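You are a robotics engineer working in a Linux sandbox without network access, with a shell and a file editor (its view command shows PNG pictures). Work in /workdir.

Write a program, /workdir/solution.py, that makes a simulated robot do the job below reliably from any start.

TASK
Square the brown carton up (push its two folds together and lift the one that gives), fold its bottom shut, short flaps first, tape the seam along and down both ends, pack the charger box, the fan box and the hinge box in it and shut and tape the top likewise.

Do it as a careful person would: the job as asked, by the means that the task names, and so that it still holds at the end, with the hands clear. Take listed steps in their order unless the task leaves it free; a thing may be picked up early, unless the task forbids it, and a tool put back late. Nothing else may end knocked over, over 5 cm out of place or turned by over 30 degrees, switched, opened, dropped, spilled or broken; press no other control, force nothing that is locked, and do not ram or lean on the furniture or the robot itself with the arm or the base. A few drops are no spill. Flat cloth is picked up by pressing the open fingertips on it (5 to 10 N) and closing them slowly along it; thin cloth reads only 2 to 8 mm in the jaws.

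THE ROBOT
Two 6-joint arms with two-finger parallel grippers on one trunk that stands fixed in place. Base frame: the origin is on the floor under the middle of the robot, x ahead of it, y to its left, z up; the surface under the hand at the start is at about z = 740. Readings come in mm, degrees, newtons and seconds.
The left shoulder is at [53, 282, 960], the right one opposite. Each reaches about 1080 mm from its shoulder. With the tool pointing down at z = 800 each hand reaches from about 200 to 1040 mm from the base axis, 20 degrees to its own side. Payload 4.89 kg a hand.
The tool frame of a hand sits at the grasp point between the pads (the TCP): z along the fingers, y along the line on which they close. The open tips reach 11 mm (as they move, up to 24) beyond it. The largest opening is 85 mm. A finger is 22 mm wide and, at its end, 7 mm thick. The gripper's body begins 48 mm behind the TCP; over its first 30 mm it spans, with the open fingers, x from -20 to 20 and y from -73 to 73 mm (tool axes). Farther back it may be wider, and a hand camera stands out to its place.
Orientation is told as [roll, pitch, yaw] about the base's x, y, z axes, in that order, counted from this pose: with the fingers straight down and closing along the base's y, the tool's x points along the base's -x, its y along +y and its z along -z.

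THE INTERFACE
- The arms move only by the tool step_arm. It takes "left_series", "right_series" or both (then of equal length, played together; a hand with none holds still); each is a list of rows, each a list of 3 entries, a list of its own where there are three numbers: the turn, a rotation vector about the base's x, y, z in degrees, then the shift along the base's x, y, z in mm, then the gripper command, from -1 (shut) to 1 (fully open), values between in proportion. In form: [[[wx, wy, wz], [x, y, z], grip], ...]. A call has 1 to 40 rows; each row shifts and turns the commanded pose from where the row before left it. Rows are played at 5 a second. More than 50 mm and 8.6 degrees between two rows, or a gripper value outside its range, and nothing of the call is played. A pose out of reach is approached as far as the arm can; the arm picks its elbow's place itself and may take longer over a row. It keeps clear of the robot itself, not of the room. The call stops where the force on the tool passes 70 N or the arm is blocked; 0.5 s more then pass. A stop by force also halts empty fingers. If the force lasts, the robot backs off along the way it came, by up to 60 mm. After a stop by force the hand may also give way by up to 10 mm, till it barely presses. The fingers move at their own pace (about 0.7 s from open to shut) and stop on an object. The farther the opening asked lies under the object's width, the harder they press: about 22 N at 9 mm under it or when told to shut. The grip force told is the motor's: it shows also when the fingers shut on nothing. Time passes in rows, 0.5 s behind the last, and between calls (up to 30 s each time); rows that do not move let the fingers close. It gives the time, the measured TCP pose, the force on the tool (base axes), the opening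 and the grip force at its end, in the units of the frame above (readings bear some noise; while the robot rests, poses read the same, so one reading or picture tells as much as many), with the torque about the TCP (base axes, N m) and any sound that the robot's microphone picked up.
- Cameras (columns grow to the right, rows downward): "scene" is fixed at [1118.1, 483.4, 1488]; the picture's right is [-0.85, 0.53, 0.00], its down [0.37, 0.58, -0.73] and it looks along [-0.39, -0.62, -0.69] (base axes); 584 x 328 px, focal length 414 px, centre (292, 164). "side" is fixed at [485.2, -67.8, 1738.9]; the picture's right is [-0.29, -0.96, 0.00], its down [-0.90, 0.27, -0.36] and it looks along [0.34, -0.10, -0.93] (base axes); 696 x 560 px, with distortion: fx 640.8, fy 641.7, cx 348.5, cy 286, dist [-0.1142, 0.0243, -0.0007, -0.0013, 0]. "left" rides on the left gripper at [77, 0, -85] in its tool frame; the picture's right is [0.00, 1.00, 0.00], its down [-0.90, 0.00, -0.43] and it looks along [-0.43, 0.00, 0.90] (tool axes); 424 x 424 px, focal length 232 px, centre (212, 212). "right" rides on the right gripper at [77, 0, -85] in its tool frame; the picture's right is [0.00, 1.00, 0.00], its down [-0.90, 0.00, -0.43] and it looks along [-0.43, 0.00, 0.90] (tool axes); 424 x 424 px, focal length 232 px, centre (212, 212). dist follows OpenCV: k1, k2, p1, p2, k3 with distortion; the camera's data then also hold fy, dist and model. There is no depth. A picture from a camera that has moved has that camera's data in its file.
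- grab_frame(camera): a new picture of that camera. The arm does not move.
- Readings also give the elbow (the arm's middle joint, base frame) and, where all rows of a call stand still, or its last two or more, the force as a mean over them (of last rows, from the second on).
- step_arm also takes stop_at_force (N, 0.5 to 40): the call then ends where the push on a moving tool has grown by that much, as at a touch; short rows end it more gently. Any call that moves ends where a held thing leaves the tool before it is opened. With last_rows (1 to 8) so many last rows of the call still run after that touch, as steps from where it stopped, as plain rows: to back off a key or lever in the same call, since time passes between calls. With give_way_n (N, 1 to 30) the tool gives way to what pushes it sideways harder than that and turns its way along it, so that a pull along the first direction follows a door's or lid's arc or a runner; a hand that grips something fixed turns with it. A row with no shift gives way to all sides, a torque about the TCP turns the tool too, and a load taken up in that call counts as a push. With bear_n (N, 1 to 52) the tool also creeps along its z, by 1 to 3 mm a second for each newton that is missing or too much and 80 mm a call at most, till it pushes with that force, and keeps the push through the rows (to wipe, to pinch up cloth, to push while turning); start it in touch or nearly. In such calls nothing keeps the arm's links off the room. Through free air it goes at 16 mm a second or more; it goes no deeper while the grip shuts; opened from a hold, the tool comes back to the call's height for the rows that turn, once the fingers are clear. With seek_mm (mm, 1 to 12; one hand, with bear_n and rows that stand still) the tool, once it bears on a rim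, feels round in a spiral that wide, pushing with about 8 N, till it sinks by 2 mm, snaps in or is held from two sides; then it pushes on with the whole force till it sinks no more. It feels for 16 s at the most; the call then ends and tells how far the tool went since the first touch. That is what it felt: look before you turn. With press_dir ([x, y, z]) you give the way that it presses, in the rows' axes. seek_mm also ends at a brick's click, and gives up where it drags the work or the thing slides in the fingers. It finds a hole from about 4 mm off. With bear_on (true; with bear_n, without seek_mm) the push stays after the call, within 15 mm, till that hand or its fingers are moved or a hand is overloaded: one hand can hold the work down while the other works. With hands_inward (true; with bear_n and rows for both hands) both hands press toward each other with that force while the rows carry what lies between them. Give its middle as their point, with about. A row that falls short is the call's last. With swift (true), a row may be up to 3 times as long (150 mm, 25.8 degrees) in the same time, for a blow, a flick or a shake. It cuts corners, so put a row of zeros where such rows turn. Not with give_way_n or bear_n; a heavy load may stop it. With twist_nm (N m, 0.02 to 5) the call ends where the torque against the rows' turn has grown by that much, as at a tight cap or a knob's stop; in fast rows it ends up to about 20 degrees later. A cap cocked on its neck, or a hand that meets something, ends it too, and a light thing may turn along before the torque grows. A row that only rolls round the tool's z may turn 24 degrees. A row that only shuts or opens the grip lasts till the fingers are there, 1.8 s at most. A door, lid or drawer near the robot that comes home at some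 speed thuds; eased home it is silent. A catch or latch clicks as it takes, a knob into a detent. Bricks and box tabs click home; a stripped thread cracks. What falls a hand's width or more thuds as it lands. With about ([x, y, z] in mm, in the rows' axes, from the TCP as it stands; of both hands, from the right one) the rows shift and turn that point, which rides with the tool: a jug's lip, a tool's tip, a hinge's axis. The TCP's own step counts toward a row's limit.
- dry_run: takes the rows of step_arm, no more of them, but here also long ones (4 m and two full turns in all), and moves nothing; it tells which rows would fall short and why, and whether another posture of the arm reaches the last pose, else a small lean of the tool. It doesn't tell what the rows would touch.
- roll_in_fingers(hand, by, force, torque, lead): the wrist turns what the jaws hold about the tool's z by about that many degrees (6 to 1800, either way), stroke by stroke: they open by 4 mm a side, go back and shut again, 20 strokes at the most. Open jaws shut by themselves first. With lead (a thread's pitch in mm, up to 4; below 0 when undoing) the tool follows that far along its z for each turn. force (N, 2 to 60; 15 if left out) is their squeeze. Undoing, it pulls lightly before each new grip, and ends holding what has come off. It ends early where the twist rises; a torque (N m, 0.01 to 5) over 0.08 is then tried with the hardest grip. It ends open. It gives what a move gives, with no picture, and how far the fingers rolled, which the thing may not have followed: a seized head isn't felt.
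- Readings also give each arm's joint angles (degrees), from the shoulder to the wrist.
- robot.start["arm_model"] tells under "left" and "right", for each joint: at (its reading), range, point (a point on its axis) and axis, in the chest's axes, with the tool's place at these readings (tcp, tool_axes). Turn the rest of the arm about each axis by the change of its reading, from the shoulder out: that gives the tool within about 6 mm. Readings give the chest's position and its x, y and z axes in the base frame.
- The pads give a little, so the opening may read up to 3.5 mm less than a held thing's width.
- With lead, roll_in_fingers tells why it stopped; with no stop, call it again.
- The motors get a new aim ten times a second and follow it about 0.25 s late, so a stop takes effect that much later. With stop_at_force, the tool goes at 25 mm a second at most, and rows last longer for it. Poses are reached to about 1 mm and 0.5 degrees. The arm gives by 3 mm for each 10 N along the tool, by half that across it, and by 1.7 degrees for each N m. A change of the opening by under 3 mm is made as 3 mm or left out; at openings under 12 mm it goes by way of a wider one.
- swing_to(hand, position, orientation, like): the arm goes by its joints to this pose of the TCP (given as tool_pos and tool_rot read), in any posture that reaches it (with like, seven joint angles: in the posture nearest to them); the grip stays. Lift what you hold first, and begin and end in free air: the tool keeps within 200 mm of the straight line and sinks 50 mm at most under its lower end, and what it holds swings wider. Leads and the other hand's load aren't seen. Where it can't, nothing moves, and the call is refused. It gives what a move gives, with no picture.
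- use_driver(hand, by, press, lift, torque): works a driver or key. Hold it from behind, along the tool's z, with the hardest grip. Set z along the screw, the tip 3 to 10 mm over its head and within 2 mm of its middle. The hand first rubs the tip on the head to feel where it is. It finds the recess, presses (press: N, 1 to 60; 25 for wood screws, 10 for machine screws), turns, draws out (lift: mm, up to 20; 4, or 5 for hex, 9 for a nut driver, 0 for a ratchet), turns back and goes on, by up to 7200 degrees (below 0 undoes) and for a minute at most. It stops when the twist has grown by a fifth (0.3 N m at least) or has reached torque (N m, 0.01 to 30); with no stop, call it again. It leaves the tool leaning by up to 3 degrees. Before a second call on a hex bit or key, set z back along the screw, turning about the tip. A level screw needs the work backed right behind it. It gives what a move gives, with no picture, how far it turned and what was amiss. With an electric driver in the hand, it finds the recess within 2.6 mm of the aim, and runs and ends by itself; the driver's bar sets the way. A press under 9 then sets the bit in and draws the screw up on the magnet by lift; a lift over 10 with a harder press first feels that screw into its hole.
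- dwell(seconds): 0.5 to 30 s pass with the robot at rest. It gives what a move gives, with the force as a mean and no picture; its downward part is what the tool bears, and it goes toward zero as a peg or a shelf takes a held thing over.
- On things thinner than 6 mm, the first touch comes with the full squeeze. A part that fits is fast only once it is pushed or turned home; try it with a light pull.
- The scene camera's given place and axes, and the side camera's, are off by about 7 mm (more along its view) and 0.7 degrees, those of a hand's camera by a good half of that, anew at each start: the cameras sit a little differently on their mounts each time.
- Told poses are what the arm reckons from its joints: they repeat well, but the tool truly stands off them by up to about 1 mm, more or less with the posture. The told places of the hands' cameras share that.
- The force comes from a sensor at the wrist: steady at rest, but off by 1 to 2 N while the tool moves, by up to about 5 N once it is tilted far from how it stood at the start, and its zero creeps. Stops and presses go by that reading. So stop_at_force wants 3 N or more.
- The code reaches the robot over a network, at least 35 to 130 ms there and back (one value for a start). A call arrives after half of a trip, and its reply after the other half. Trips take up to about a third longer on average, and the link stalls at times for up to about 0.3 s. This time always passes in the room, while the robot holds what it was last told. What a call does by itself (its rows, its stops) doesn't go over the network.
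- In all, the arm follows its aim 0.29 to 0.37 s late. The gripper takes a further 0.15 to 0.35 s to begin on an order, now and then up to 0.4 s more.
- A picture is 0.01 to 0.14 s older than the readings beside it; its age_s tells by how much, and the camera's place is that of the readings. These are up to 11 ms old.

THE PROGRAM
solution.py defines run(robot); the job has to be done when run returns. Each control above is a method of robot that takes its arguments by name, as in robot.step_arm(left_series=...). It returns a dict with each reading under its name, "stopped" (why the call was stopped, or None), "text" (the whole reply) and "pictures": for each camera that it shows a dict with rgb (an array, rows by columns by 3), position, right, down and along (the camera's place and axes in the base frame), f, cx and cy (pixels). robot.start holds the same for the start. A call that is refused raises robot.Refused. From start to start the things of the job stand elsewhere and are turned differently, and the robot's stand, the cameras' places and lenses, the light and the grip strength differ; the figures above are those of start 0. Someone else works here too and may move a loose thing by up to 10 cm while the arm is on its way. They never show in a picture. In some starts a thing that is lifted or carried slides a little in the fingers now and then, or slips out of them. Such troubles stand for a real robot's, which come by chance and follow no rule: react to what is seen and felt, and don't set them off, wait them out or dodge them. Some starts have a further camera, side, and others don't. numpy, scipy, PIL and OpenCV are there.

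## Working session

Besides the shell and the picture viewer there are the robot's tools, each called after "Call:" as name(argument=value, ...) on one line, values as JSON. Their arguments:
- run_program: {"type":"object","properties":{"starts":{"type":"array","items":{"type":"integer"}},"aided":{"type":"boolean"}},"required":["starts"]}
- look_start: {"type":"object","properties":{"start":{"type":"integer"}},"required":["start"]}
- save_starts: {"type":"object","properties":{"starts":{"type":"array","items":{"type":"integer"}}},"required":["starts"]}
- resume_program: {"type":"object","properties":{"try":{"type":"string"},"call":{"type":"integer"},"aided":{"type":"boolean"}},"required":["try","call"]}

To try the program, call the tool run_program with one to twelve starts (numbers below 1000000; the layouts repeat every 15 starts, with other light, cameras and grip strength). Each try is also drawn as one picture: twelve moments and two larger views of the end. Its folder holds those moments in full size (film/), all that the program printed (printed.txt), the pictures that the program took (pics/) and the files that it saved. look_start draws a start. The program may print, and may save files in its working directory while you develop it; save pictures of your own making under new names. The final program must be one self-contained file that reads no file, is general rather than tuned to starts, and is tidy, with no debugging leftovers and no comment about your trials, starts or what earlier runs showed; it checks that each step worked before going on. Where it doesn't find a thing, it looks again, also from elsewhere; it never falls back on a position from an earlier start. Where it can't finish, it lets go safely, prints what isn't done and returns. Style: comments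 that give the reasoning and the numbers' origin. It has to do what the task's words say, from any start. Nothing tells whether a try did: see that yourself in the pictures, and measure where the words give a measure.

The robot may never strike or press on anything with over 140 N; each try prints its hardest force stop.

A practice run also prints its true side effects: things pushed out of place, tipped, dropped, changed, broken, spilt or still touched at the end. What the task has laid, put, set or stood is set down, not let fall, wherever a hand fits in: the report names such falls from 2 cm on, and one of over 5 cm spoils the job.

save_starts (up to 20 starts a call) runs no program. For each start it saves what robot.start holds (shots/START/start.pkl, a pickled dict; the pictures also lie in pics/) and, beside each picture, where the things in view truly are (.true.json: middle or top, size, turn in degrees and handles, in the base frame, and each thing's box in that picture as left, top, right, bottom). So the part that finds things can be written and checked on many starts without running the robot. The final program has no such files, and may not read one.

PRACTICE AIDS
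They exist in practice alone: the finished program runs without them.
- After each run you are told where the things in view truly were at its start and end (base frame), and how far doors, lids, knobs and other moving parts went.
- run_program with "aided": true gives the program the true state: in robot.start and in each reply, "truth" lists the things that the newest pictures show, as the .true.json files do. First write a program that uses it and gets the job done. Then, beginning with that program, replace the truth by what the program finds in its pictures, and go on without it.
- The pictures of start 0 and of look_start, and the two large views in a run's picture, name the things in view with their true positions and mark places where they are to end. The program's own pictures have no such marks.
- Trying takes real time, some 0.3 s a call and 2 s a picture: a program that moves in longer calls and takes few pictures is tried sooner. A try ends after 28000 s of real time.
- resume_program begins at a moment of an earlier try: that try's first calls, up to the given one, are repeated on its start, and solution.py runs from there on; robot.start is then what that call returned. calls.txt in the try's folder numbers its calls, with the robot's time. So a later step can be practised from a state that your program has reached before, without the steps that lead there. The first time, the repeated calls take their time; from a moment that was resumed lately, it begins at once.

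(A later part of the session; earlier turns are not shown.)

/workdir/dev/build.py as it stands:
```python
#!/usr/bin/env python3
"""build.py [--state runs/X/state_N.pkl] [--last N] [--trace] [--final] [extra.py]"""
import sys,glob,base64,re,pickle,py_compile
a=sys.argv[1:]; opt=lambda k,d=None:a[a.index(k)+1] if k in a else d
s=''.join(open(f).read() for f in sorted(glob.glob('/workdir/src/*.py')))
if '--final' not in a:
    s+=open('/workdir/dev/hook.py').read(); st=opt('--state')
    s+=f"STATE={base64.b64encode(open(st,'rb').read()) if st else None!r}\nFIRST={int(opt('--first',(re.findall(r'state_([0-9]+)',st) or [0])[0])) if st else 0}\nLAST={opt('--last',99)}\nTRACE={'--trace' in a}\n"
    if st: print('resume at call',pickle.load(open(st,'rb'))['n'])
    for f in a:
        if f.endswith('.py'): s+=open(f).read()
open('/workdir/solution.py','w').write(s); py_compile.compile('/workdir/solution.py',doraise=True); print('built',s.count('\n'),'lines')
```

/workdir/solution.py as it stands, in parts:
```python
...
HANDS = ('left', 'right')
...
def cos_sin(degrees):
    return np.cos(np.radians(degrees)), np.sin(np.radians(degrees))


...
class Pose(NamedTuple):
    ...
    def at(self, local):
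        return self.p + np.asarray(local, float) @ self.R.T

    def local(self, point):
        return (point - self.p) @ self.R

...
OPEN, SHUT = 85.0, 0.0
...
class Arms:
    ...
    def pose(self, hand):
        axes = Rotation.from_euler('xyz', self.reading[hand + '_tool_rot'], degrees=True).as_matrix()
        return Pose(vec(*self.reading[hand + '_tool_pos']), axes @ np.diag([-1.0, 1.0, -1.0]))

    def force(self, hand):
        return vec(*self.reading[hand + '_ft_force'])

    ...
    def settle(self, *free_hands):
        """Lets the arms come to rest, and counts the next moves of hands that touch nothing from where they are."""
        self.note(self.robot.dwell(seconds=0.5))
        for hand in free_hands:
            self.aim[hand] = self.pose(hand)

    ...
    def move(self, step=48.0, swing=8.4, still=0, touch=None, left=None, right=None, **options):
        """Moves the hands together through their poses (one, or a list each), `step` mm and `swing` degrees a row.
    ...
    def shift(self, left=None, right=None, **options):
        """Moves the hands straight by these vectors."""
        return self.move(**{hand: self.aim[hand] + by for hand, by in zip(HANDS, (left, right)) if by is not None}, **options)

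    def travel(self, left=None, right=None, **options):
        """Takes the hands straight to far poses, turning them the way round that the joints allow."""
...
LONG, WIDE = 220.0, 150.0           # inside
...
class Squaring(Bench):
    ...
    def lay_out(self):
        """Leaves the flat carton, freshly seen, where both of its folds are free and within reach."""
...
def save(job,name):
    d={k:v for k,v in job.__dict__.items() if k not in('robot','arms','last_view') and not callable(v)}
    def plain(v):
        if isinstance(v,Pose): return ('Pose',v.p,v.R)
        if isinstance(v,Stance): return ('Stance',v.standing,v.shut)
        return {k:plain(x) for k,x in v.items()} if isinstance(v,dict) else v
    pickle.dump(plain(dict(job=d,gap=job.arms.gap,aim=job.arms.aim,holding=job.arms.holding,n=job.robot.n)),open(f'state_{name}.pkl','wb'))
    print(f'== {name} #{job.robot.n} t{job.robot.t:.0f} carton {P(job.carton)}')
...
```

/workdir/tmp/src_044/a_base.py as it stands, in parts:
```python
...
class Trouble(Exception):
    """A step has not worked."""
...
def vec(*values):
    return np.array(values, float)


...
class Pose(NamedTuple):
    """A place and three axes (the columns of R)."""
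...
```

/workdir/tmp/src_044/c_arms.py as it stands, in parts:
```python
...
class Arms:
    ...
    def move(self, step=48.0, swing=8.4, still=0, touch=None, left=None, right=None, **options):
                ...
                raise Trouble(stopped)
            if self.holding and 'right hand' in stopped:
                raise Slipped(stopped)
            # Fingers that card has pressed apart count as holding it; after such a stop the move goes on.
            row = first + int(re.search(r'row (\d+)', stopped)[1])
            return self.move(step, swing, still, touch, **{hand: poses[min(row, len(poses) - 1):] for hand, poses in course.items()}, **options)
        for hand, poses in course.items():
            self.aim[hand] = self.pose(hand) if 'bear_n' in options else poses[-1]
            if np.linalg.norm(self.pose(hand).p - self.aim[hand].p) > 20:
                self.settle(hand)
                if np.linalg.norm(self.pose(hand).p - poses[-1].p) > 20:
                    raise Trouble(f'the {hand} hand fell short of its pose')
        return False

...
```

View /workdir/runs/044_start3/film.png

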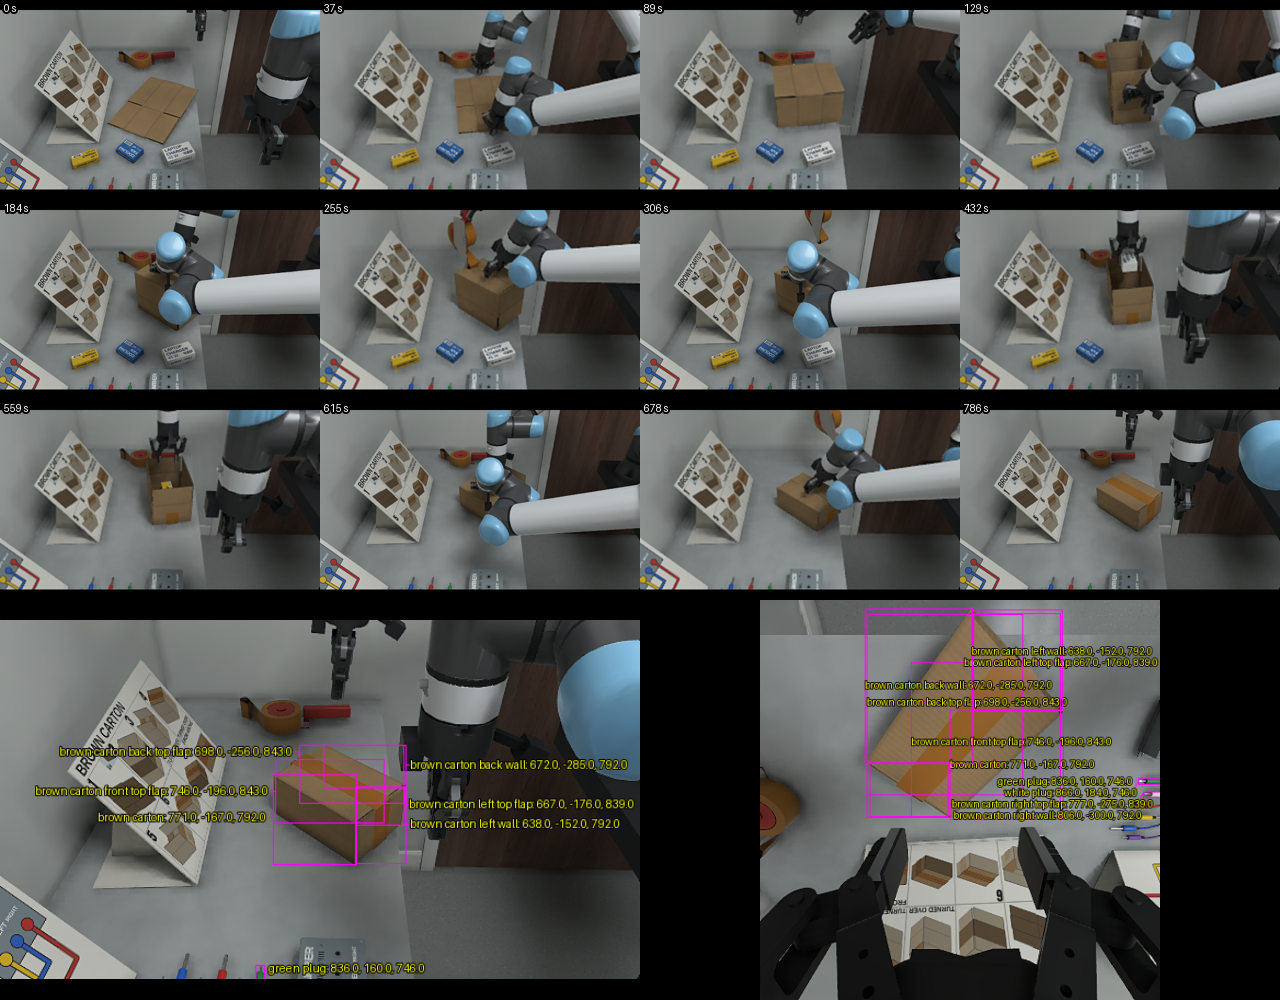

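```bash
cd /workdir && stat -c '%y %n' runs/044_start*/printed.txt runs/044_start*/solution.py | cut -c12-19,36-; cat > tmp/e_open.py <<'E'
def experiment(job):
    job.lay_out(); save(job,'1b')
    arms=job.arms; flat=job.carton; uf=job.upright_finger
    arms.gap = dict.fromkeys(HANDS, SHUT)
    start = {'left': uf('left', flat, -9, 0), 'right': uf('right', flat, LONG + WIDE + 13, 0)}
    arms.travel(**{hand: start[hand] + 70 * Z for hand in HANDS})
    arms.move(**{hand: start[hand] + 20 * Z for hand in HANDS})
    floor = {}
    for hand in HANDS:
        arms.move(**{hand: start[hand] + 7 * Z}, touch=5)
        arms.move(**{hand: start[hand] - 8 * Z}, step=2, touch=4)
        floor[hand] = arms.aim[hand].p[2] - start[hand].p[2]
    print('floor',floor)
    arms.shift(right=1.5 * Z)
    arms.shift(right=-45 * flat.R[:, 0], step=3, touch=8)
    print('touch at',flat.local(arms.pose('right').at((-11,0,23.8))),flat.local(arms.pose('left').at((-11,0,23.8))))
    flat = flat - 9 * flat.R[:, 0]
    for tl,tr,h0,lift in [(0,0,1.5,12),(0,0,1.5,0),(7,0,1.5,6),(7,4,1.5,6),(4,4,1.5,6),(4,4,1.5,0),(7,-8,6.5,6),(4,8,1.5,6),(7,4,1.5,12),(0,4,1.5,6),(0,-8,6.5,6),(10,4,1.5,6)]:
        L=uf('left',flat,0,floor['left']+22*cos_sin(tl)[1],tl)
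        R=lambda x,h: uf('right',flat,x,floor['right']+h+22*max(0,-cos_sin(tr)[1])*0,tr)
        arms.move(left=L,right=R(378,h0),step=6,still=2); arms.settle()
        f0={h:arms.force(h) for h in HANDS}
        s=''
        for x in range(366,329,-4):
            h=h0+lift*min(1,(368-x)/23)
            arms.move(right=R(x,h),step=2,still=2)
            f=(arms.force('right')-f0['right'])@flat.R
            s+=f' {x}:{f[0]:.0f}/{f[2]:.1f}'
            if f[0]>56 or (x<354 and f[0]<12): break
        print((tl,tr,h0,lift),s)
        T=job.robot.grab_frame(camera='scene'); T=job.robot.truth
        print('     ',[ (n[13:],t.get('now'),t['centre'][2]) for n,t in T.items() if n in('brown carton left wall','brown carton back wall','brown carton')])
        arms.move(right=[R(366,h0+1),R(378,h0)],step=4)
E
python3 dev/build.py --state runs/044_start2/state_1.pkl tmp/e_open.py
```

```text
12:42:27 runs/044_start0/printed.txt
12:15:55 runs/044_start1/printed.txt
12:17:20 runs/044_start2/printed.txt
12:42:19 runs/044_start3/printed.txt
12:15:43 runs/044_start0/solution.py
12:15:43 runs/044_start1/solution.py
12:15:43 runs/044_start2/solution.py
12:15:43 runs/044_start3/solution.py
resume at call 5
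built 1515 lines
```

Call:
resume_program(try="044_start2", call=5, aided=true)

```text
start 2: the program ran to its end; ended at 63 s after 30 calls; force stops 0; side effects: carton is still touched; carton right is still touched; carton back is still touched; carton left is still touched; picture: runs/045_start2/film.png
truly, at the start (base frame, mm): brown carton middle [795.0, -165.0, 742.0], turned -90.0 degrees; charger box middle [680.0, 5.0, 758.0], turned -7.0 degrees; brown carton inside top [750.0, -165.0, 818.0], turned -90.0 degrees; fan box middle [820.0, 25.0, 752.0], turned 0.0 degrees; hinge box middle [942.0, 69.0, 753.0], turned 162.0 degrees; brown carton back bottom flap middle [706.0, -315.0, 751.0], turned to 0.0 degrees (shut 90.0, open 0.0); brown carton right bottom flap middle [710.0, -350.0, 744.0], turned to -0.0 degrees (shut 90.0, open 0.0); green plug middle [836.0, 160.0, 746.0], turned 1.0 degrees; brown carton front bottom flap middle [706.0, -165.0, 742.0], turned to 0.0 degrees (shut 90.0, open 0.0); brown carton left bottom flap middle [710.0, -130.0, 748.0], turned to 0.0 degrees (shut 90.0, open 0.0); brown carton back wall middle [795.0, -315.0, 751.0], turned to 178.0 degrees (shut 90.0, open 0.0); white plug middle [866.0, 184.0, 746.0], turned 1.0 degrees; red plug middle [894.0, 152.0, 747.0], turned 179.0 degrees; yellow plug middle [926.0, 184.0, 746.0], turned 1.0 degrees; brown carton left wall middle [795.0, -130.0, 748.0], turned to 2.0 degrees (shut 90.0, open 0.0)
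truly, at the end (base frame, mm): brown carton middle [723.0, -158.0, 742.0], turned -81.0 degrees; charger box middle [680.0, 5.0, 758.0], turned -7.0 degrees; brown carton inside top [679.0, -165.0, 818.0], turned -81.0 degrees; fan box middle [820.0, 25.0, 752.0], turned 0.0 degrees; hinge box middle [942.0, 69.0, 753.0], turned 162.0 degrees; brown carton left wall middle [717.0, -122.0, 756.0], turned to 8.4 degrees (shut 90.0, open 0.0); brown carton right wall middle [752.0, -340.0, 753.0], turned to 8.4 degrees (shut 90.0, open 0.0); brown carton left bottom flap middle [633.0, -136.0, 756.0], turned to -0.0 degrees (shut 90.0, open 0.0); brown carton right bottom flap middle [668.0, -353.0, 753.0], turned to -0.0 degrees (shut 90.0, open 0.0); brown carton back wall middle [747.0, -304.0, 767.0], turned to 171.7 degrees (shut 90.0, open 0.0); brown carton left top flap middle [801.0, -109.0, 756.0], turned to -0.0 degrees (shut 90.0, open 0.0); brown carton right top flap middle [836.0, -326.0, 753.0], turned to -0.0 degrees (shut 90.0, open 0.0); brown carton back bottom flap middle [659.0, -318.0, 767.0], turned to -0.0 degrees (shut 90.0, open 0.0); brown carton front bottom flap middle [635.0, -172.0, 742.0], turned to 0.0 degrees (shut 90.0, open 0.0); brown carton back top flap middle [834.0, -290.0, 767.0], turned to -0.0 degrees (shut 90.0, open 0.0); brown carton front top flap middle [811.0, -144.0, 742.0], turned to 0.0 degrees (shut 90.0, open 0.0)
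truly, parts that move: brown carton back bottom flap turns from 90 (shut) to 0 (open) degrees: 0 at the start, 0 to 0 on the way, -0 at the end; brown carton right bottom flap turns from 90 (shut) to 0 (open) degrees: -0 at the start, -0 to -0 on the way, -0 at the end; brown carton front bottom flap turns from 90 (shut) to 0 (open) degrees: 0 at the start, 0 to 0 on the way, 0 at the end; brown carton left bottom flap turns from 90 (shut) to 0 (open) degrees: 0 at the start, 0 to 0 on the way, -0 at the end; brown carton back wall turns from 90 (shut) to 0 (open) degrees: 178 at the start, 171.7 to 178 on the way, 171.7 at the end; brown carton left wall turns from 90 (shut) to 0 (open) degrees: 2 at the start, 2 to 8.4 on the way, 8.4 at the end; brown carton left top flap turns from 90 (shut) to 0 (open) degrees: 0 at the start, 0 to 0 on the way, -0 at the end; brown carton back top flap turns from 90 (shut) to 0 (open) degrees: 0 at the start, 0 to 0 on the way, -0 at the end
   #14 search_bench brown (709,-74,-80.5) q0.97
== 1b #14 t23 carton (709,-74,-80.5)
floor {'left': np.float64(0.41096533432016713), 'right': np.float64(0.7109653343202353)}
touch at [356.4  -0.1   2. ] [-12.8   0.1   0.3]
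FAILED Trouble the right hand fell short of its pose #35 t63 move:270 < experiment:1508 < run:1461
```

```bash
cd /workdir && python3 - <<'E'
s=open('tmp/e_open.py').read()
s=s.replace("job.lay_out(); save(job,'1b')\n","")
s=s.replace("    for tl,tr,h0,lift in [(0,0,1.5,12),(0,0,1.5,0),","    for tl,tr,h0,lift in [")
s=s.replace("(10,4,1.5,6)]","(10,4,1.5,6),(0,0,1.5,0),(0,0,1.5,12)]")
s=s.replace("""            arms.move(right=R(x,h),step=2,still=2)
""","""            try: arms.move(right=R(x,h),step=2,still=2)
            except Trouble as e: s+=' '+str(e)[:30]; break
""")
s=s.replace("""s+=f' {x}:{f[0]:.0f}/{f[2]:.1f}'""","""pr,pl=[flat.local(arms.pose(k).at((-11,0,23.8))) for k in ('right','left')]; s+=f' {x}:{f[0]:.0f}/{f[2]:.1f}({pr[0]-pl[0]:.1f})'""")
s=s.replace("        print((tl,tr,h0,lift),s)","        print((tl,tr,h0,lift),s,pl,pr)")
s=s.replace("def experiment(job):\n    ","def experiment(job):\n")
open('tmp/e_open.py','w').write(s)
E
head -4 tmp/e_open.py; python3 dev/build.py --state runs/045_start2/state_1b.pkl tmp/e_open.py
```

```text
def experiment(job):
    arms=job.arms; flat=job.carton; uf=job.upright_finger
    arms.gap = dict.fromkeys(HANDS, SHUT)
    start = {'left': uf('left', flat, -9, 0), 'right': uf('right', flat, LONG + WIDE + 13, 0)}
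resume at call 14
built 1515 lines
```

Call:
resume_program(try="045_start2", call=14, aided=true)

```text
start 2: the program ran to its end; ended at 313 s after 171 calls; force stops 6, the hardest at 73 N; side effects: none; picture: runs/046_start2/film.png
truly, at the start (base frame, mm): brown carton middle [795.0, -165.0, 742.0], turned -90.0 degrees; charger box middle [680.0, 5.0, 758.0], turned -7.0 degrees; brown carton inside top [750.0, -165.0, 818.0], turned -90.0 degrees; fan box middle [820.0, 25.0, 752.0], turned 0.0 degrees; hinge box middle [942.0, 69.0, 753.0], turned 162.0 degrees; brown carton back bottom flap middle [706.0, -315.0, 751.0], turned to 0.0 degrees (shut 90.0, open 0.0); brown carton right bottom flap middle [710.0, -350.0, 744.0], turned to -0.0 degrees (shut 90.0, open 0.0); green plug middle [836.0, 160.0, 746.0], turned 1.0 degrees; brown carton front bottom flap middle [706.0, -165.0, 742.0], turned to 0.0 degrees (shut 90.0, open 0.0); brown carton left bottom flap middle [710.0, -130.0, 748.0], turned to 0.0 degrees (shut 90.0, open 0.0); brown carton back wall middle [795.0, -315.0, 751.0], turned to 178.0 degrees (shut 90.0, open 0.0); white plug middle [866.0, 184.0, 746.0], turned 1.0 degrees; red plug middle [894.0, 152.0, 747.0], turned 179.0 degrees; yellow plug middle [926.0, 184.0, 746.0], turned 1.0 degrees; brown carton left wall middle [795.0, -130.0, 748.0], turned to 2.0 degrees (shut 90.0, open 0.0)
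truly, at the end (base frame, mm): brown carton middle [731.0, -152.0, 742.0], turned -79.0 degrees; charger box middle [680.0, 12.0, 758.0], turned -2.0 degrees; brown carton inside top [687.0, -160.0, 818.0], turned -79.0 degrees; fan box middle [820.0, 25.0, 752.0], turned 0.0 degrees; hinge box middle [942.0, 69.0, 753.0], turned 162.0 degrees; brown carton left wall middle [724.0, -117.0, 748.0], turned to 2.0 degrees (shut 90.0, open 0.0); brown carton left bottom flap middle [641.0, -133.0, 748.0], turned to 0.0 degrees (shut 90.0, open 0.0); brown carton right wall middle [766.0, -334.0, 744.0], turned to 2.0 degrees (shut 90.0, open 0.0); brown carton left top flap middle [807.0, -101.0, 748.0], turned to 0.0 degrees (shut 90.0, open 0.0); red tape gun middle [809.0, -573.0, 769.0], turned 5.0 degrees; brown carton right bottom flap middle [682.0, -349.0, 744.0], turned to -0.0 degrees (shut 90.0, open 0.0); brown carton front bottom flap middle [644.0, -168.0, 742.0], turned to 0.0 degrees (shut 90.0, open 0.0); brown carton back wall middle [759.0, -299.0, 751.0], turned to 178.0 degrees (shut 90.0, open 0.0); brown carton front top flap middle [818.0, -135.0, 742.0], turned to 0.0 degrees (shut 90.0, open 0.0); brown carton right top flap middle [849.0, -317.0, 744.0], turned to -0.0 degrees (shut 90.0, open 0.0); brown carton back bottom flap middle [672.0, -316.0, 751.0], turned to 0.1 degrees (shut 90.0, open 0.0)
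truly, parts that move: brown carton back bottom flap turns from 90 (shut) to 0 (open) degrees: 0 at the start, 0 to 0.1 on the way, 0.1 at the end; brown carton right bottom flap turns from 90 (shut) to 0 (open) degrees: -0 at the start, -0 to -0 on the way, -0 at the end; brown carton front bottom flap turns from 90 (shut) to 0 (open) degrees: 0 at the start, 0 to 0 on the way, 0 at the end; brown carton left bottom flap turns from 90 (shut) to 0 (open) degrees: 0 at the start, 0 to 0 on the way, 0 at the end; brown carton back wall turns from 90 (shut) to 0 (open) degrees: 178 at the start, 171.8 to 178 on the way, 178 at the end; brown carton left wall turns from 90 (shut) to 0 (open) degrees: 2 at the start, 2 to 8.2 on the way, 2 at the end; brown carton left top flap turns from 90 (shut) to 0 (open) degrees: 0 at the start, 0 to 0 on the way, 0 at the end; brown carton back top flap turns from 90 (shut) to 0 (open) degrees: 0 at the start, 0 to 0.1 on the way, 0.1 at the end
ft wall', 2.0, 748.0), ('back wall', 178.0, 751.0)]
(7, 4, 1.5, 12)  366:7/-0.2(369.3) 362:12/-0.4(369.6) 358:18/0.1(369.3) 354:23/0.9(368.9) 350:27/1.3(368.5) 346:32/2.3(368.1) 342:37/2.9(368.3) 338:43/3.5(368.0) 334:49/4.9(367.9) the right hand fell short of i [-14.7   2.8   2.9] [353.1   0.9  19. ]
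      [('', None, 742.0), ('left wall', 8.2, 756.0), ('back wall', 171.8, 767.0)]
   #128 STOP stopped in row 3 (right hand): the force on the tool passed its limit at 72 N (the readings are from after the stop); the commanded pose is now the measured one
(0, 4, 1.5, 6)  366:20/-2.1(369.1) 362:25/-5.4(369.2) 358:31/-7.9(369.0) 354:36/-7.7(369.0) 350:41/-6.9(369.2) 346:47/-6.0(369.0) 342:52/-5.1(368.8) stopped in row 3 (right hand): [-20.3   4.6   2.7] [348.5   0.4   7.8]
      [('', None, 742.0), ('left wall', 3.5, 750.0), ('back wall', 176.5, 756.0)]
(0, -8, 6.5, 6)  366:7/0.4(369.2) 362:12/-0.1(368.9) 358:17/0.5(368.8) 354:21/0.4(368.6) 350:26/1.1(368.6) 346:32/1.4(368.2) 342:38/1.8(368.0) 338:43/2.5(368.2) 334:48/3.3(368.0) the right hand fell short of i [-13.9   2.6   0.5] [354.1   1.   17.5]
      [('', None, 742.0), ('left wall', 5.8, 753.0), ('back wall', 174.2, 761.0)]
   #156 STOP stopped in row 2 (right hand): the force on the tool passed its limit at 73 N (the readings are from after the stop); the commanded pose is now the measured one
(10, 4, 1.5, 6)  366:16/-0.2(368.9) 362:21/-0.9(368.5) 358:26/-3.2(368.5) 354:31/-3.5(368.6) 350:36/-6.7(368.7) 346:40/-8.5(368.6) 342:46/-9.2(368.3) 338:51/-8.8(368.4) stopped in row 2 (right hand): [-23.3   4.4   2.7] [345.1   0.6   6.5]
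      [('', None, 743.0), ('left wall', 2.0, 750.0), ('back wall', 178.0, 750.0)]
(0, 0, 1.5, 0)  366:7/-0.2(369.6) 362:12/-0.4(369.4) 358:18/-0.6(369.6) 354:23/-0.3(369.2) 350:28/-0.1(369.1) 346:33/0.5(369.0) 342:39/1.0(369.0) 338:43/0.8(369.1) 334:49/0.9(369.2) the right hand fell short of i [-15.5   3.8   0.3] [353.7   1.3   6.3]
      [('', None, 742.0), ('left wall', 3.3, 750.0), ('back wall', 176.7, 754.0)]
   #183 STOP stopped in row 4 (right hand): the force on the tool passed its limit at 72 N (the readings are from after the stop); the commanded pose is now the measured one
(0, 0, 1.5, 12)  366:19/-1.4(369.0) 362:24/-4.3(369.0) 358:30/-4.4(369.0) 354:34/-2.7(368.4) 350:38/-2.0(368.5) 346:44/-1.1(368.3) 342:50/0.1(368.0) stopped in row 4 (right hand): [-20.5   5.1   0.3] [347.5  -0.2  16.5]
      [('', None, 743.0), ('left wall', 5.9, 754.0), ('back wall', 174.1, 763.0)]
```

```bash
cd /workdir && cut -c1-330 runs/046_start2/printed.txt | sed 's/(the readings.*//' | head -28
```

```text
floor {'left': np.float64(0.41096533432016713), 'right': np.float64(0.7109653343202353)}
touch at [356.7   0.    2.3] [-12.8   0.2   0.6]
(7, 0, 1.5, 6)  366:6/-0.3(369.1) 362:11/-0.3(368.9) 358:16/-0.9(368.8) 354:22/-0.8(368.6) 350:27/-0.2(368.4) 346:32/0.1(368.3) 342:37/0.6(368.3) 338:42/1.5(368.0) 334:48/2.7(368.1) the right hand fell short of i [-14.9   2.3   2.9] [353.2   0.7  11.2]
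      [('', None, 742.0), ('left wall', 5.8, 753.0), ('back wall', 174.2, 761.0)]
   #47 STOP stopped in row 4 (right hand): the force on the tool passed its limit at 70 N 
(7, 4, 1.5, 6)  366:16/-1.4(368.8) 362:21/-3.4(368.4) 358:28/-5.0(368.8) 354:33/-3.9(368.3) 350:38/-4.3(368.4) 346:43/-3.1(368.2) 342:48/-2.2(368.5) stopped in row 4 (right hand): [-21.2   3.6   2.8] [347.3  -0.    8.2]
      [('', None, 742.0), ('left wall', 4.2, 751.0), ('back wall', 175.8, 757.0)]
(4, 4, 1.5, 6)  366:6/-0.4(369.6) 362:12/-0.2(369.5) 358:18/-0.1(369.5) 354:23/0.8(369.0) 350:27/1.2(369.0) 346:32/1.5(368.7) 342:37/1.9(368.5) 338:43/2.8(368.7) 334:49/3.2(368.6) the right hand fell short of i [-15.3   3.7   1.8] [353.3   1.2  11.9]
      [('', None, 742.0), ('left wall', 5.8, 753.0), ('back wall', 174.2, 761.0)]
   #74 STOP stopped in row 3 (right hand): the force on the tool passed its limit at 72 N 
(4, 4, 1.5, 0)  366:20/-0.6(369.0) 362:26/-1.6(369.1) 358:32/-2.4(368.9) 354:37/-2.1(368.7) 350:41/-1.7(368.7) 346:46/-2.7(368.9) 342:52/-4.2(368.9) stopped in row 3 (right hand): [-21.4   4.6   2. ] [347.5   0.4   3.1]
      [('', None, 742.0), ('left wall', 2.0, 748.0), ('back wall', 178.0, 751.0)]
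(7, -8, 6.5, 6)  366:6/0.6(368.8) 362:10/0.2(368.7) 358:15/0.3(368.4) 354:20/0.6(368.4) 350:26/0.9(367.8) 346:30/1.4(367.8) 342:36/2.4(367.9) 338:42/2.4(367.8) 334:47/3.7(367.4) the right hand fell short of i [-13.9   3.4   3.3] [353.5   0.6  16.5]
      [('', None, 742.0), ('left wall', 5.7, 753.0), ('back wall', 174.3, 761.0)]
   #101 STOP stopped in row 3 (right hand): the force on the tool passed its limit at 70 N 
(4, 8, 1.5, 6)  366:19/-1.3(369.1) 362:24/-1.4(369.1) 358:28/-4.2(368.6) 354:33/-6.8(369.0) 350:38/-8.9(368.8) 346:44/-10.4(368.6) 342:48/-10.1(368.6) stopped in row 3 (right hand): [-20.7   5.1   2.9] [347.9   0.1   6.4]
      [('', None, 742.0), ('left wall', 2.0, 748.0), ('back wall', 178.0, 751.0)]
(7, 4, 1.5, 12)  366:7/-0.2(369.3) 362:12/-0.4(369.6) 358:18/0.1(369.3) 354:23/0.9(368.9) 350:27/1.3(368.5) 346:32/2.3(368.1) 342:37/2.9(368.3) 338:43/3.5(368.0) 334:49/4.9(367.9) the right hand fell short of i [-14.7   2.8   2.9] [353.1   0.9  19. ]
      [('', None, 742.0), ('left wall', 8.2, 756.0), ('back wall', 171.8, 767.0)]
   #128 STOP stopped in row 3 (right hand): the force on the tool passed its limit at 72 N 
(0, 4, 1.5, 6)  366:20/-2.1(369.1) 362:25/-5.4(369.2) 358:31/-7.9(369.0) 354:36/-7.7(369.0) 350:41/-6.9(369.2) 346:47/-6.0(369.0) 342:52/-5.1(368.8) stopped in row 3 (right hand): [-20.3   4.6   2.7] [348.5   0.4   7.8]
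      [('', None, 742.0), ('left wall', 3.5, 750.0), ('back wall', 176.5, 756.0)]
(0, -8, 6.5, 6)  366:7/0.4(369.2) 362:12/-0.1(368.9) 358:17/0.5(368.8) 354:21/0.4(368.6) 350:26/1.1(368.6) 346:32/1.4(368.2) 342:38/1.8(368.0) 338:43/2.5(368.2) 334:48/3.3(368.0) the right hand fell short of i [-13.9   2.6   0.5] [354.1   1.   17.5]
      [('', None, 742.0), ('left wall', 5.8, 753.0), ('back wall', 174.2, 761.0)]
   #156 STOP stopped in row 2 (right hand): the force on the tool passed its limit at 73 N 
(10, 4, 1.5, 6)  366:16/-0.2(368.9) 362:21/-0.9(368.5) 358:26/-3.2(368.5) 354:31/-3.5(368.6) 350:36/-6.7(368.7) 346:40/-8.5(368.6) 342:46/-9.2(368.3) 338:51/-8.8(368.4) stopped in row 2 (right hand): [-23.3   4.4   2.7] [345.1   0.6   6.5]
      [('', None, 743.0), ('left wall', 2.0, 750.0), ('back wall', 178.0, 750.0)]
(0, 0, 1.5, 0)  366:7/-0.2(369.6) 362:12/-0.4(369.4) 358:18/-0.6(369.6) 354:23/-0.3(369.2) 350:28/-0.1(369.1) 346:33/0.5(369.0) 342:39/1.0(369.0) 338:43/0.8(369.1) 334:49/0.9(369.2) the right hand fell short of i [-15.5   3.8   0.3] [353.7   1.3   6.3]
```

```bash
cd /workdir && cat runs/*/printed.txt | grep -a -E ">>|STOP|out of reach" | grep -v heard | sed -E 's/^ *#[0-9]+ //; s/[0-9]+(\.[0-9]+)?/N/g' | cut -c1-230 | sort | uniq -c | sort -rn | head -24
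```

```text
     34    >> taken
      6 STOP stopped in row N (right hand): the force on the tool passed its limit at N N (the readings are from after the stop); the commanded pose is now the measured one
      6 STOP stopped in row N (left hand): the held thing left the tool; the commanded pose is now the measured one
      1 STOP stopped in row N (left hand): the force on the tool passed its limit at N N (the readings are from after the stop); the commanded pose is now the measured one
      1 >> left hand out of reach, approached as far as the arm can: row N (row N: joint N at its end (N is at the shoulder); short by N mm and N degrees)
      1   !! short right [N N  N] [-N -N N] ['right hand out of reach, approached as far as the arm can: row N (row N: joint N at its end (N is at the shoulder); short by N mm and N degrees)']
      1   !! short right [N N  N. ] [-N -N N] ['right hand out of reach, approached as far as the arm can: row N (row N: joint N at its end (N is at the shoulder); short by N mm and N degrees)']
      1   !! short right [N  N N. ] [N.  N N. ] ['left hand out of reach, approached as far as the arm can: row N (row N: the arm would meet the other arm; short by N mm and N degrees)']
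      1   !! short right [-N  N -N] [-N -N N] ['right hand out of reach, approached as far as the arm can: row N (row N: the arm would meet the other arm; short by N mm and N degrees)']
      1   !! short right [-N  N -N] [-N -N N] ['right hand out of reach, approached as far as the arm can: row N (row N: joint N at its end (N is at the shoulder); short by N mm and N degrees)']
      1   !! short right [ N.  N N. ] [-N.  -N -N] ['right hand out of reach, approached as far as the arm can: row N (row N: the arm would meet the other arm; short by N mm and N degrees)']
      1   !! short right [ N.  N -N] [-N -N N] ['right hand out of reach, approached as far as the arm can: row N (row N: the arm would meet the other arm; short by N mm and N degrees)']
      1   !! short left [-N.  -N  -N] [-N.  -N N. ] ['left hand out of reach, approached as far as the arm can: row N (row N: the arm would meet the other arm; short by N mm and N degrees)']
      1   !! short left [-N.   -N  N] [N N.  N] ['left hand out of reach, approached as far as the arm can: row N (row N: the arm would meet the other arm; short by N mm and N degrees)']
      1   !! short left [-N  -N  N] [-N -N  N] ['right hand out of reach, approached as far as the arm can: row N (row N: joint N at its end (N is at the shoulder); short by N mm and N degrees)']
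      1   !! short left [ N  N -N] [-N -N  N] ['right hand out of reach, approached as far as the arm can: row N (row N: the arm would meet the other arm; short by N mm and N degrees)']
      1   !! short left [ N   N -N. ] [-N -N  N] ['right hand out of reach, approached as far as the arm can: row N (row N: joint N at its end (N is at the shoulder); short by N mm and N degrees)']
      1   !! STOP stopped in row N (right hand): the arm was blocked (forearm on something outside); the commanded pose is now the measured one
```

```bash
cd /workdir && python3 - <<'E'
def sub(f,a,b):
    s=open(f).read(); assert a in s,(f,a); open(f,'w').write(s.replace(a,b))
sub('src/c_arms.py','''            if np.linalg.norm(self.pose(hand).p - self.aim[hand].p) > 20:
                self.settle(hand)
                if np.linalg.norm(self.pose(hand).p - poses[-1].p) > 20:
                    raise Trouble(f'the {hand} hand fell short of its pose')
''','')
s=open('tmp/e_open.py').read()
s=s[:s.index("    for tl,tr,h0,lift")]+'''
    for F0 in (16,24,34):
      for tl,tr,h0 in [(0,0,1.5),(5,4,1.5),(5,-8,6.5),(8,8,1.5)]:
        L=uf('left',flat,0,floor['left']+22*cos_sin(tl)[1],tl)
        R=lambda x,h: uf('right',flat,x,floor['right']+h,tr)
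        arms.move(left=L,right=R(378,h0),step=6,still=2); arms.settle()
        f0={h:arms.force(h) for h in HANDS}; x=371-F0/1.3; s=''
        for dh,dx in ((2,0),(8,0.3),(16,1),(28,3)):
            arms.move(right=R(x-dx,h0+dh),step=3,still=2)
            f=(arms.force('right')-f0['right'])@flat.R; s+=f' {dh}:{f[0]:.0f}/{f[2]:.1f}'
        T=job.robot.grab_frame(camera='scene'); T=job.robot.truth
        print(F0,(tl,tr,h0),s,[(t.get('now'),t['centre'][2]) for n,t in T.items() if n in('brown carton left wall','brown carton back wall','brown carton')])
        arms.move(right=[R(368,h0+16),R(369,h0+1),R(378,h0)],step=4)
    arms.shift(left=100*Z,right=100*Z); arms.settle(*HANDS); p0=arms.pose('right').p
    arms.move(right=Pose(vec(800,-400,1000),arms.aim['right'].R)); arms.settle(); print(arms.pose('right').p)
    arms.shift(right=250*X); print(arms.reading['text'][-600:]); arms.settle(); print(arms.pose('right').p)
    arms.shift(right=-250*X); arms.settle(); print(arms.pose('right').p)
    arms.shift(right=[250*X][0]+0*Z); arms.move(right=[arms.aim['right']+10*Y,arms.aim['right']-250*X]); arms.settle(); print(arms.pose('right').p)
    arms.move(right=[arms.aim['right']+250*X,arms.aim['right']]); arms.settle(); print(arms.pose('right').p)
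'''
open('tmp/e_open.py','w').write(s)
E
python3 dev/build.py --state runs/045_start2/state_1b.pkl tmp/e_open.py
```

```text
resume at call 14
built 1513 lines
```

Call:
resume_program(try="045_start2", call=14, aided=true)

```text
start 2: the program ran to its end; ended at 245 s after 117 calls; force stops 0; side effects: none; picture: runs/047_start2/film.png
truly, at the start (base frame, mm): brown carton middle [795.0, -165.0, 742.0], turned -90.0 degrees; charger box middle [680.0, 5.0, 758.0], turned -7.0 degrees; brown carton inside top [750.0, -165.0, 818.0], turned -90.0 degrees; fan box middle [820.0, 25.0, 752.0], turned 0.0 degrees; hinge box middle [942.0, 69.0, 753.0], turned 162.0 degrees; brown carton back bottom flap middle [706.0, -315.0, 751.0], turned to 0.0 degrees (shut 90.0, open 0.0); brown carton right bottom flap middle [710.0, -350.0, 744.0], turned to -0.0 degrees (shut 90.0, open 0.0); green plug middle [836.0, 160.0, 746.0], turned 1.0 degrees; brown carton front bottom flap middle [706.0, -165.0, 742.0], turned to 0.0 degrees (shut 90.0, open 0.0); brown carton left bottom flap middle [710.0, -130.0, 748.0], turned to 0.0 degrees (shut 90.0, open 0.0); brown carton back wall middle [795.0, -315.0, 751.0], turned to 178.0 degrees (shut 90.0, open 0.0); white plug middle [866.0, 184.0, 746.0], turned 1.0 degrees; red plug middle [894.0, 152.0, 747.0], turned 179.0 degrees; yellow plug middle [926.0, 184.0, 746.0], turned 1.0 degrees; brown carton left wall middle [795.0, -130.0, 748.0], turned to 2.0 degrees (shut 90.0, open 0.0)
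truly, at the end (base frame, mm): brown carton middle [722.0, -175.0, 742.0], turned -81.0 degrees; charger box middle [680.0, 5.0, 758.0], turned -7.0 degrees; brown carton inside top [678.0, -182.0, 818.0], turned -81.0 degrees; fan box middle [820.0, 25.0, 752.0], turned 0.0 degrees; hinge box middle [942.0, 69.0, 753.0], turned 162.0 degrees; brown carton left wall middle [716.0, -140.0, 748.0], turned to 2.0 degrees (shut 90.0, open 0.0); brown carton left bottom flap middle [632.0, -153.0, 748.0], turned to -0.0 degrees (shut 90.0, open 0.0); brown carton left top flap middle [800.0, -127.0, 748.0], turned to -0.0 degrees (shut 90.0, open 0.0); brown carton front bottom flap middle [634.0, -189.0, 742.0], turned to 0.0 degrees (shut 90.0, open 0.0); brown carton front top flap middle [809.0, -161.0, 742.0], turned to 0.0 degrees (shut 90.0, open 0.0); brown carton back wall middle [745.0, -323.0, 751.0], turned to 178.0 degrees (shut 90.0, open 0.0); brown carton back top flap middle [833.0, -309.0, 751.0], turned to 0.0 degrees (shut 90.0, open 0.0); brown carton back bottom flap middle [658.0, -337.0, 751.0], turned to 0.0 degrees (shut 90.0, open 0.0); green plug middle [836.0, 160.0, 746.0], turned 1.0 degrees; red tape gun middle [809.0, -573.0, 769.0], turned 5.0 degrees; red plug middle [894.0, 152.0, 747.0], turned 179.0 degrees
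truly, parts that move: brown carton back bottom flap turns from 90 (shut) to 0 (open) degrees: 0 at the start, 0 to 0 on the way, 0 at the end; brown carton right bottom flap turns from 90 (shut) to 0 (open) degrees: -0 at the start, -0 to -0 on the way, -0 at the end; brown carton front bottom flap turns from 90 (shut) to 0 (open) degrees: 0 at the start, 0 to 0 on the way, 0 at the end; brown carton left bottom flap turns from 90 (shut) to 0 (open) degrees: 0 at the start, 0 to 0 on the way, -0 at the end; brown carton back wall turns from 90 (shut) to 0 (open) degrees: 178 at the start, 165.4 to 178 on the way, 178 at the end; brown carton left wall turns from 90 (shut) to 0 (open) degrees: 2 at the start, 2 to 14.6 on the way, 2 at the end; brown carton back top flap turns from 90 (shut) to 0 (open) degrees: 0 at the start, 0 to 0 on the way, 0 at the end; brown carton front top flap turns from 90 (shut) to 0 (open) degrees: 0 at the start, 0 to 0 on the way, 0 at the end
floor {'left': np.float64(0.41096533432016713), 'right': np.float64(0.5109653343201899)}
touch at [356.7   0.1   1.4] [-12.3  -0.1   0.5]
16 (0, 0, 1.5)  2:14/-0.6 8:15/-0.4 16:15/-0.5 28:17/0.3 [(None, 750.0), (2.0, 754.0), (178.0, 771.0)]
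16 (5, 4, 1.5)  2:15/-0.1 8:14/-0.6 16:15/0.2 28:13/0.6 [(None, 742.0), (12.8, 762.0), (167.2, 779.0)]
16 (5, -8, 6.5)  2:14/-0.5 8:13/-0.6 16:12/-0.3 28:11/-0.1 [(None, 742.0), (13.1, 763.0), (166.9, 780.0)]
16 (8, 8, 1.5)  2:14/-0.1 8:14/-0.1 16:14/0.2 28:16/0.7 [(None, 750.0), (2.0, 754.0), (178.0, 771.0)]
24 (0, 0, 1.5)  2:24/-0.3 8:24/-0.8 16:23/0.1 28:22/1.5 [(None, 742.0), (13.2, 763.0), (166.8, 780.0)]
24 (5, 4, 1.5)  2:24/0.6 8:24/0.9 16:21/1.2 28:21/2.5 [(None, 742.0), (13.6, 763.0), (166.4, 781.0)]
24 (5, -8, 6.5)  2:23/0.4 8:22/1.0 16:20/1.5 28:20/2.5 [(None, 742.0), (13.5, 763.0), (166.5, 781.0)]
24 (8, 8, 1.5)  2:25/-0.4 8:24/-0.5 16:24/0.1 28:23/2.4 [(None, 742.0), (13.8, 763.0), (166.2, 781.0)]
34 (0, 0, 1.5)  2:35/0.9 8:34/1.1 16:32/2.4 28:33/4.7 [(None, 742.0), (14.4, 764.0), (165.6, 783.0)]
34 (5, 4, 1.5)  2:34/1.0 8:33/1.6 16:32/2.2 28:31/4.2 [(None, 742.0), (14.3, 764.0), (165.7, 783.0)]
34 (5, -8, 6.5)  2:33/1.4 8:32/1.9 16:32/3.1 28:30/5.1 [(None, 742.0), (14.6, 764.0), (165.4, 783.0)]
34 (8, 8, 1.5)  2:36/0.9 8:35/1.7 16:34/3.2 28:32/5.0 [(None, 742.0), (14.1, 764.0), (165.9, 782.0)]
[ 800.  -399.8 1000.1]
   #123 >> right hand out of reach, approached as far as the arm can: row 6 (row 6: joint 3 at its end (1 is at the shoulder); short by 37.0 mm and 0.0 degrees)
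ol_pos: [1013.1, -400.2, 999.8]
right_tool_rot: [-15.2, 7.7, 99.9]
right_ft_force: [-0.1, -0.8, 0.2]
right_torque: [0.08, -0.03, 0.05]
right_finger_gap: 0.0
right_grasp_force: 15.0
right_joint angles: [-6.1, 71.5, 0.0, 2.6, 90.8, 93.0, -107.5]
right_elbow: [462.1, -456.1, 1095.0]
right hand out of reach, approached as far as the arm can: row 6 (row 6: joint 3 at its end (1 is at the shoulder); short by 37.0 mm and 0.0 degrees)
right joints allow a turn about the tool's z of: [280.0, -60.0]
chest position: [0.1, -0.1, 960.1]
chest axes: [[1.0, 0.0, -0.0001], [0.0, 1.0, 0.0], [0.0001, 0.0, 1.0]]
[1013.  -400.3 1000. ]
[ 762.9 -399.6 1000.2]
[ 763.  -400.4  999.9]
[ 763.  -400.1  999.9]
```

```bash
cd /workdir && cut -c1-200 runs/047_start2/printed.txt | head -15
```

```text
floor {'left': np.float64(0.41096533432016713), 'right': np.float64(0.5109653343201899)}
touch at [356.7   0.1   1.4] [-12.3  -0.1   0.5]
16 (0, 0, 1.5)  2:14/-0.6 8:15/-0.4 16:15/-0.5 28:17/0.3 [(None, 750.0), (2.0, 754.0), (178.0, 771.0)]
16 (5, 4, 1.5)  2:15/-0.1 8:14/-0.6 16:15/0.2 28:13/0.6 [(None, 742.0), (12.8, 762.0), (167.2, 779.0)]
16 (5, -8, 6.5)  2:14/-0.5 8:13/-0.6 16:12/-0.3 28:11/-0.1 [(None, 742.0), (13.1, 763.0), (166.9, 780.0)]
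16 (8, 8, 1.5)  2:14/-0.1 8:14/-0.1 16:14/0.2 28:16/0.7 [(None, 750.0), (2.0, 754.0), (178.0, 771.0)]
24 (0, 0, 1.5)  2:24/-0.3 8:24/-0.8 16:23/0.1 28:22/1.5 [(None, 742.0), (13.2, 763.0), (166.8, 780.0)]
24 (5, 4, 1.5)  2:24/0.6 8:24/0.9 16:21/1.2 28:21/2.5 [(None, 742.0), (13.6, 763.0), (166.4, 781.0)]
24 (5, -8, 6.5)  2:23/0.4 8:22/1.0 16:20/1.5 28:20/2.5 [(None, 742.0), (13.5, 763.0), (166.5, 781.0)]
24 (8, 8, 1.5)  2:25/-0.4 8:24/-0.5 16:24/0.1 28:23/2.4 [(None, 742.0), (13.8, 763.0), (166.2, 781.0)]
34 (0, 0, 1.5)  2:35/0.9 8:34/1.1 16:32/2.4 28:33/4.7 [(None, 742.0), (14.4, 764.0), (165.6, 783.0)]
34 (5, 4, 1.5)  2:34/1.0 8:33/1.6 16:32/2.2 28:31/4.2 [(None, 742.0), (14.3, 764.0), (165.7, 783.0)]
34 (5, -8, 6.5)  2:33/1.4 8:32/1.9 16:32/3.1 28:30/5.1 [(None, 742.0), (14.6, 764.0), (165.4, 783.0)]
34 (8, 8, 1.5)  2:36/0.9 8:35/1.7 16:34/3.2 28:32/5.0 [(None, 742.0), (14.1, 764.0), (165.9, 782.0)]
[ 800.  -399.8 1000.1]
```

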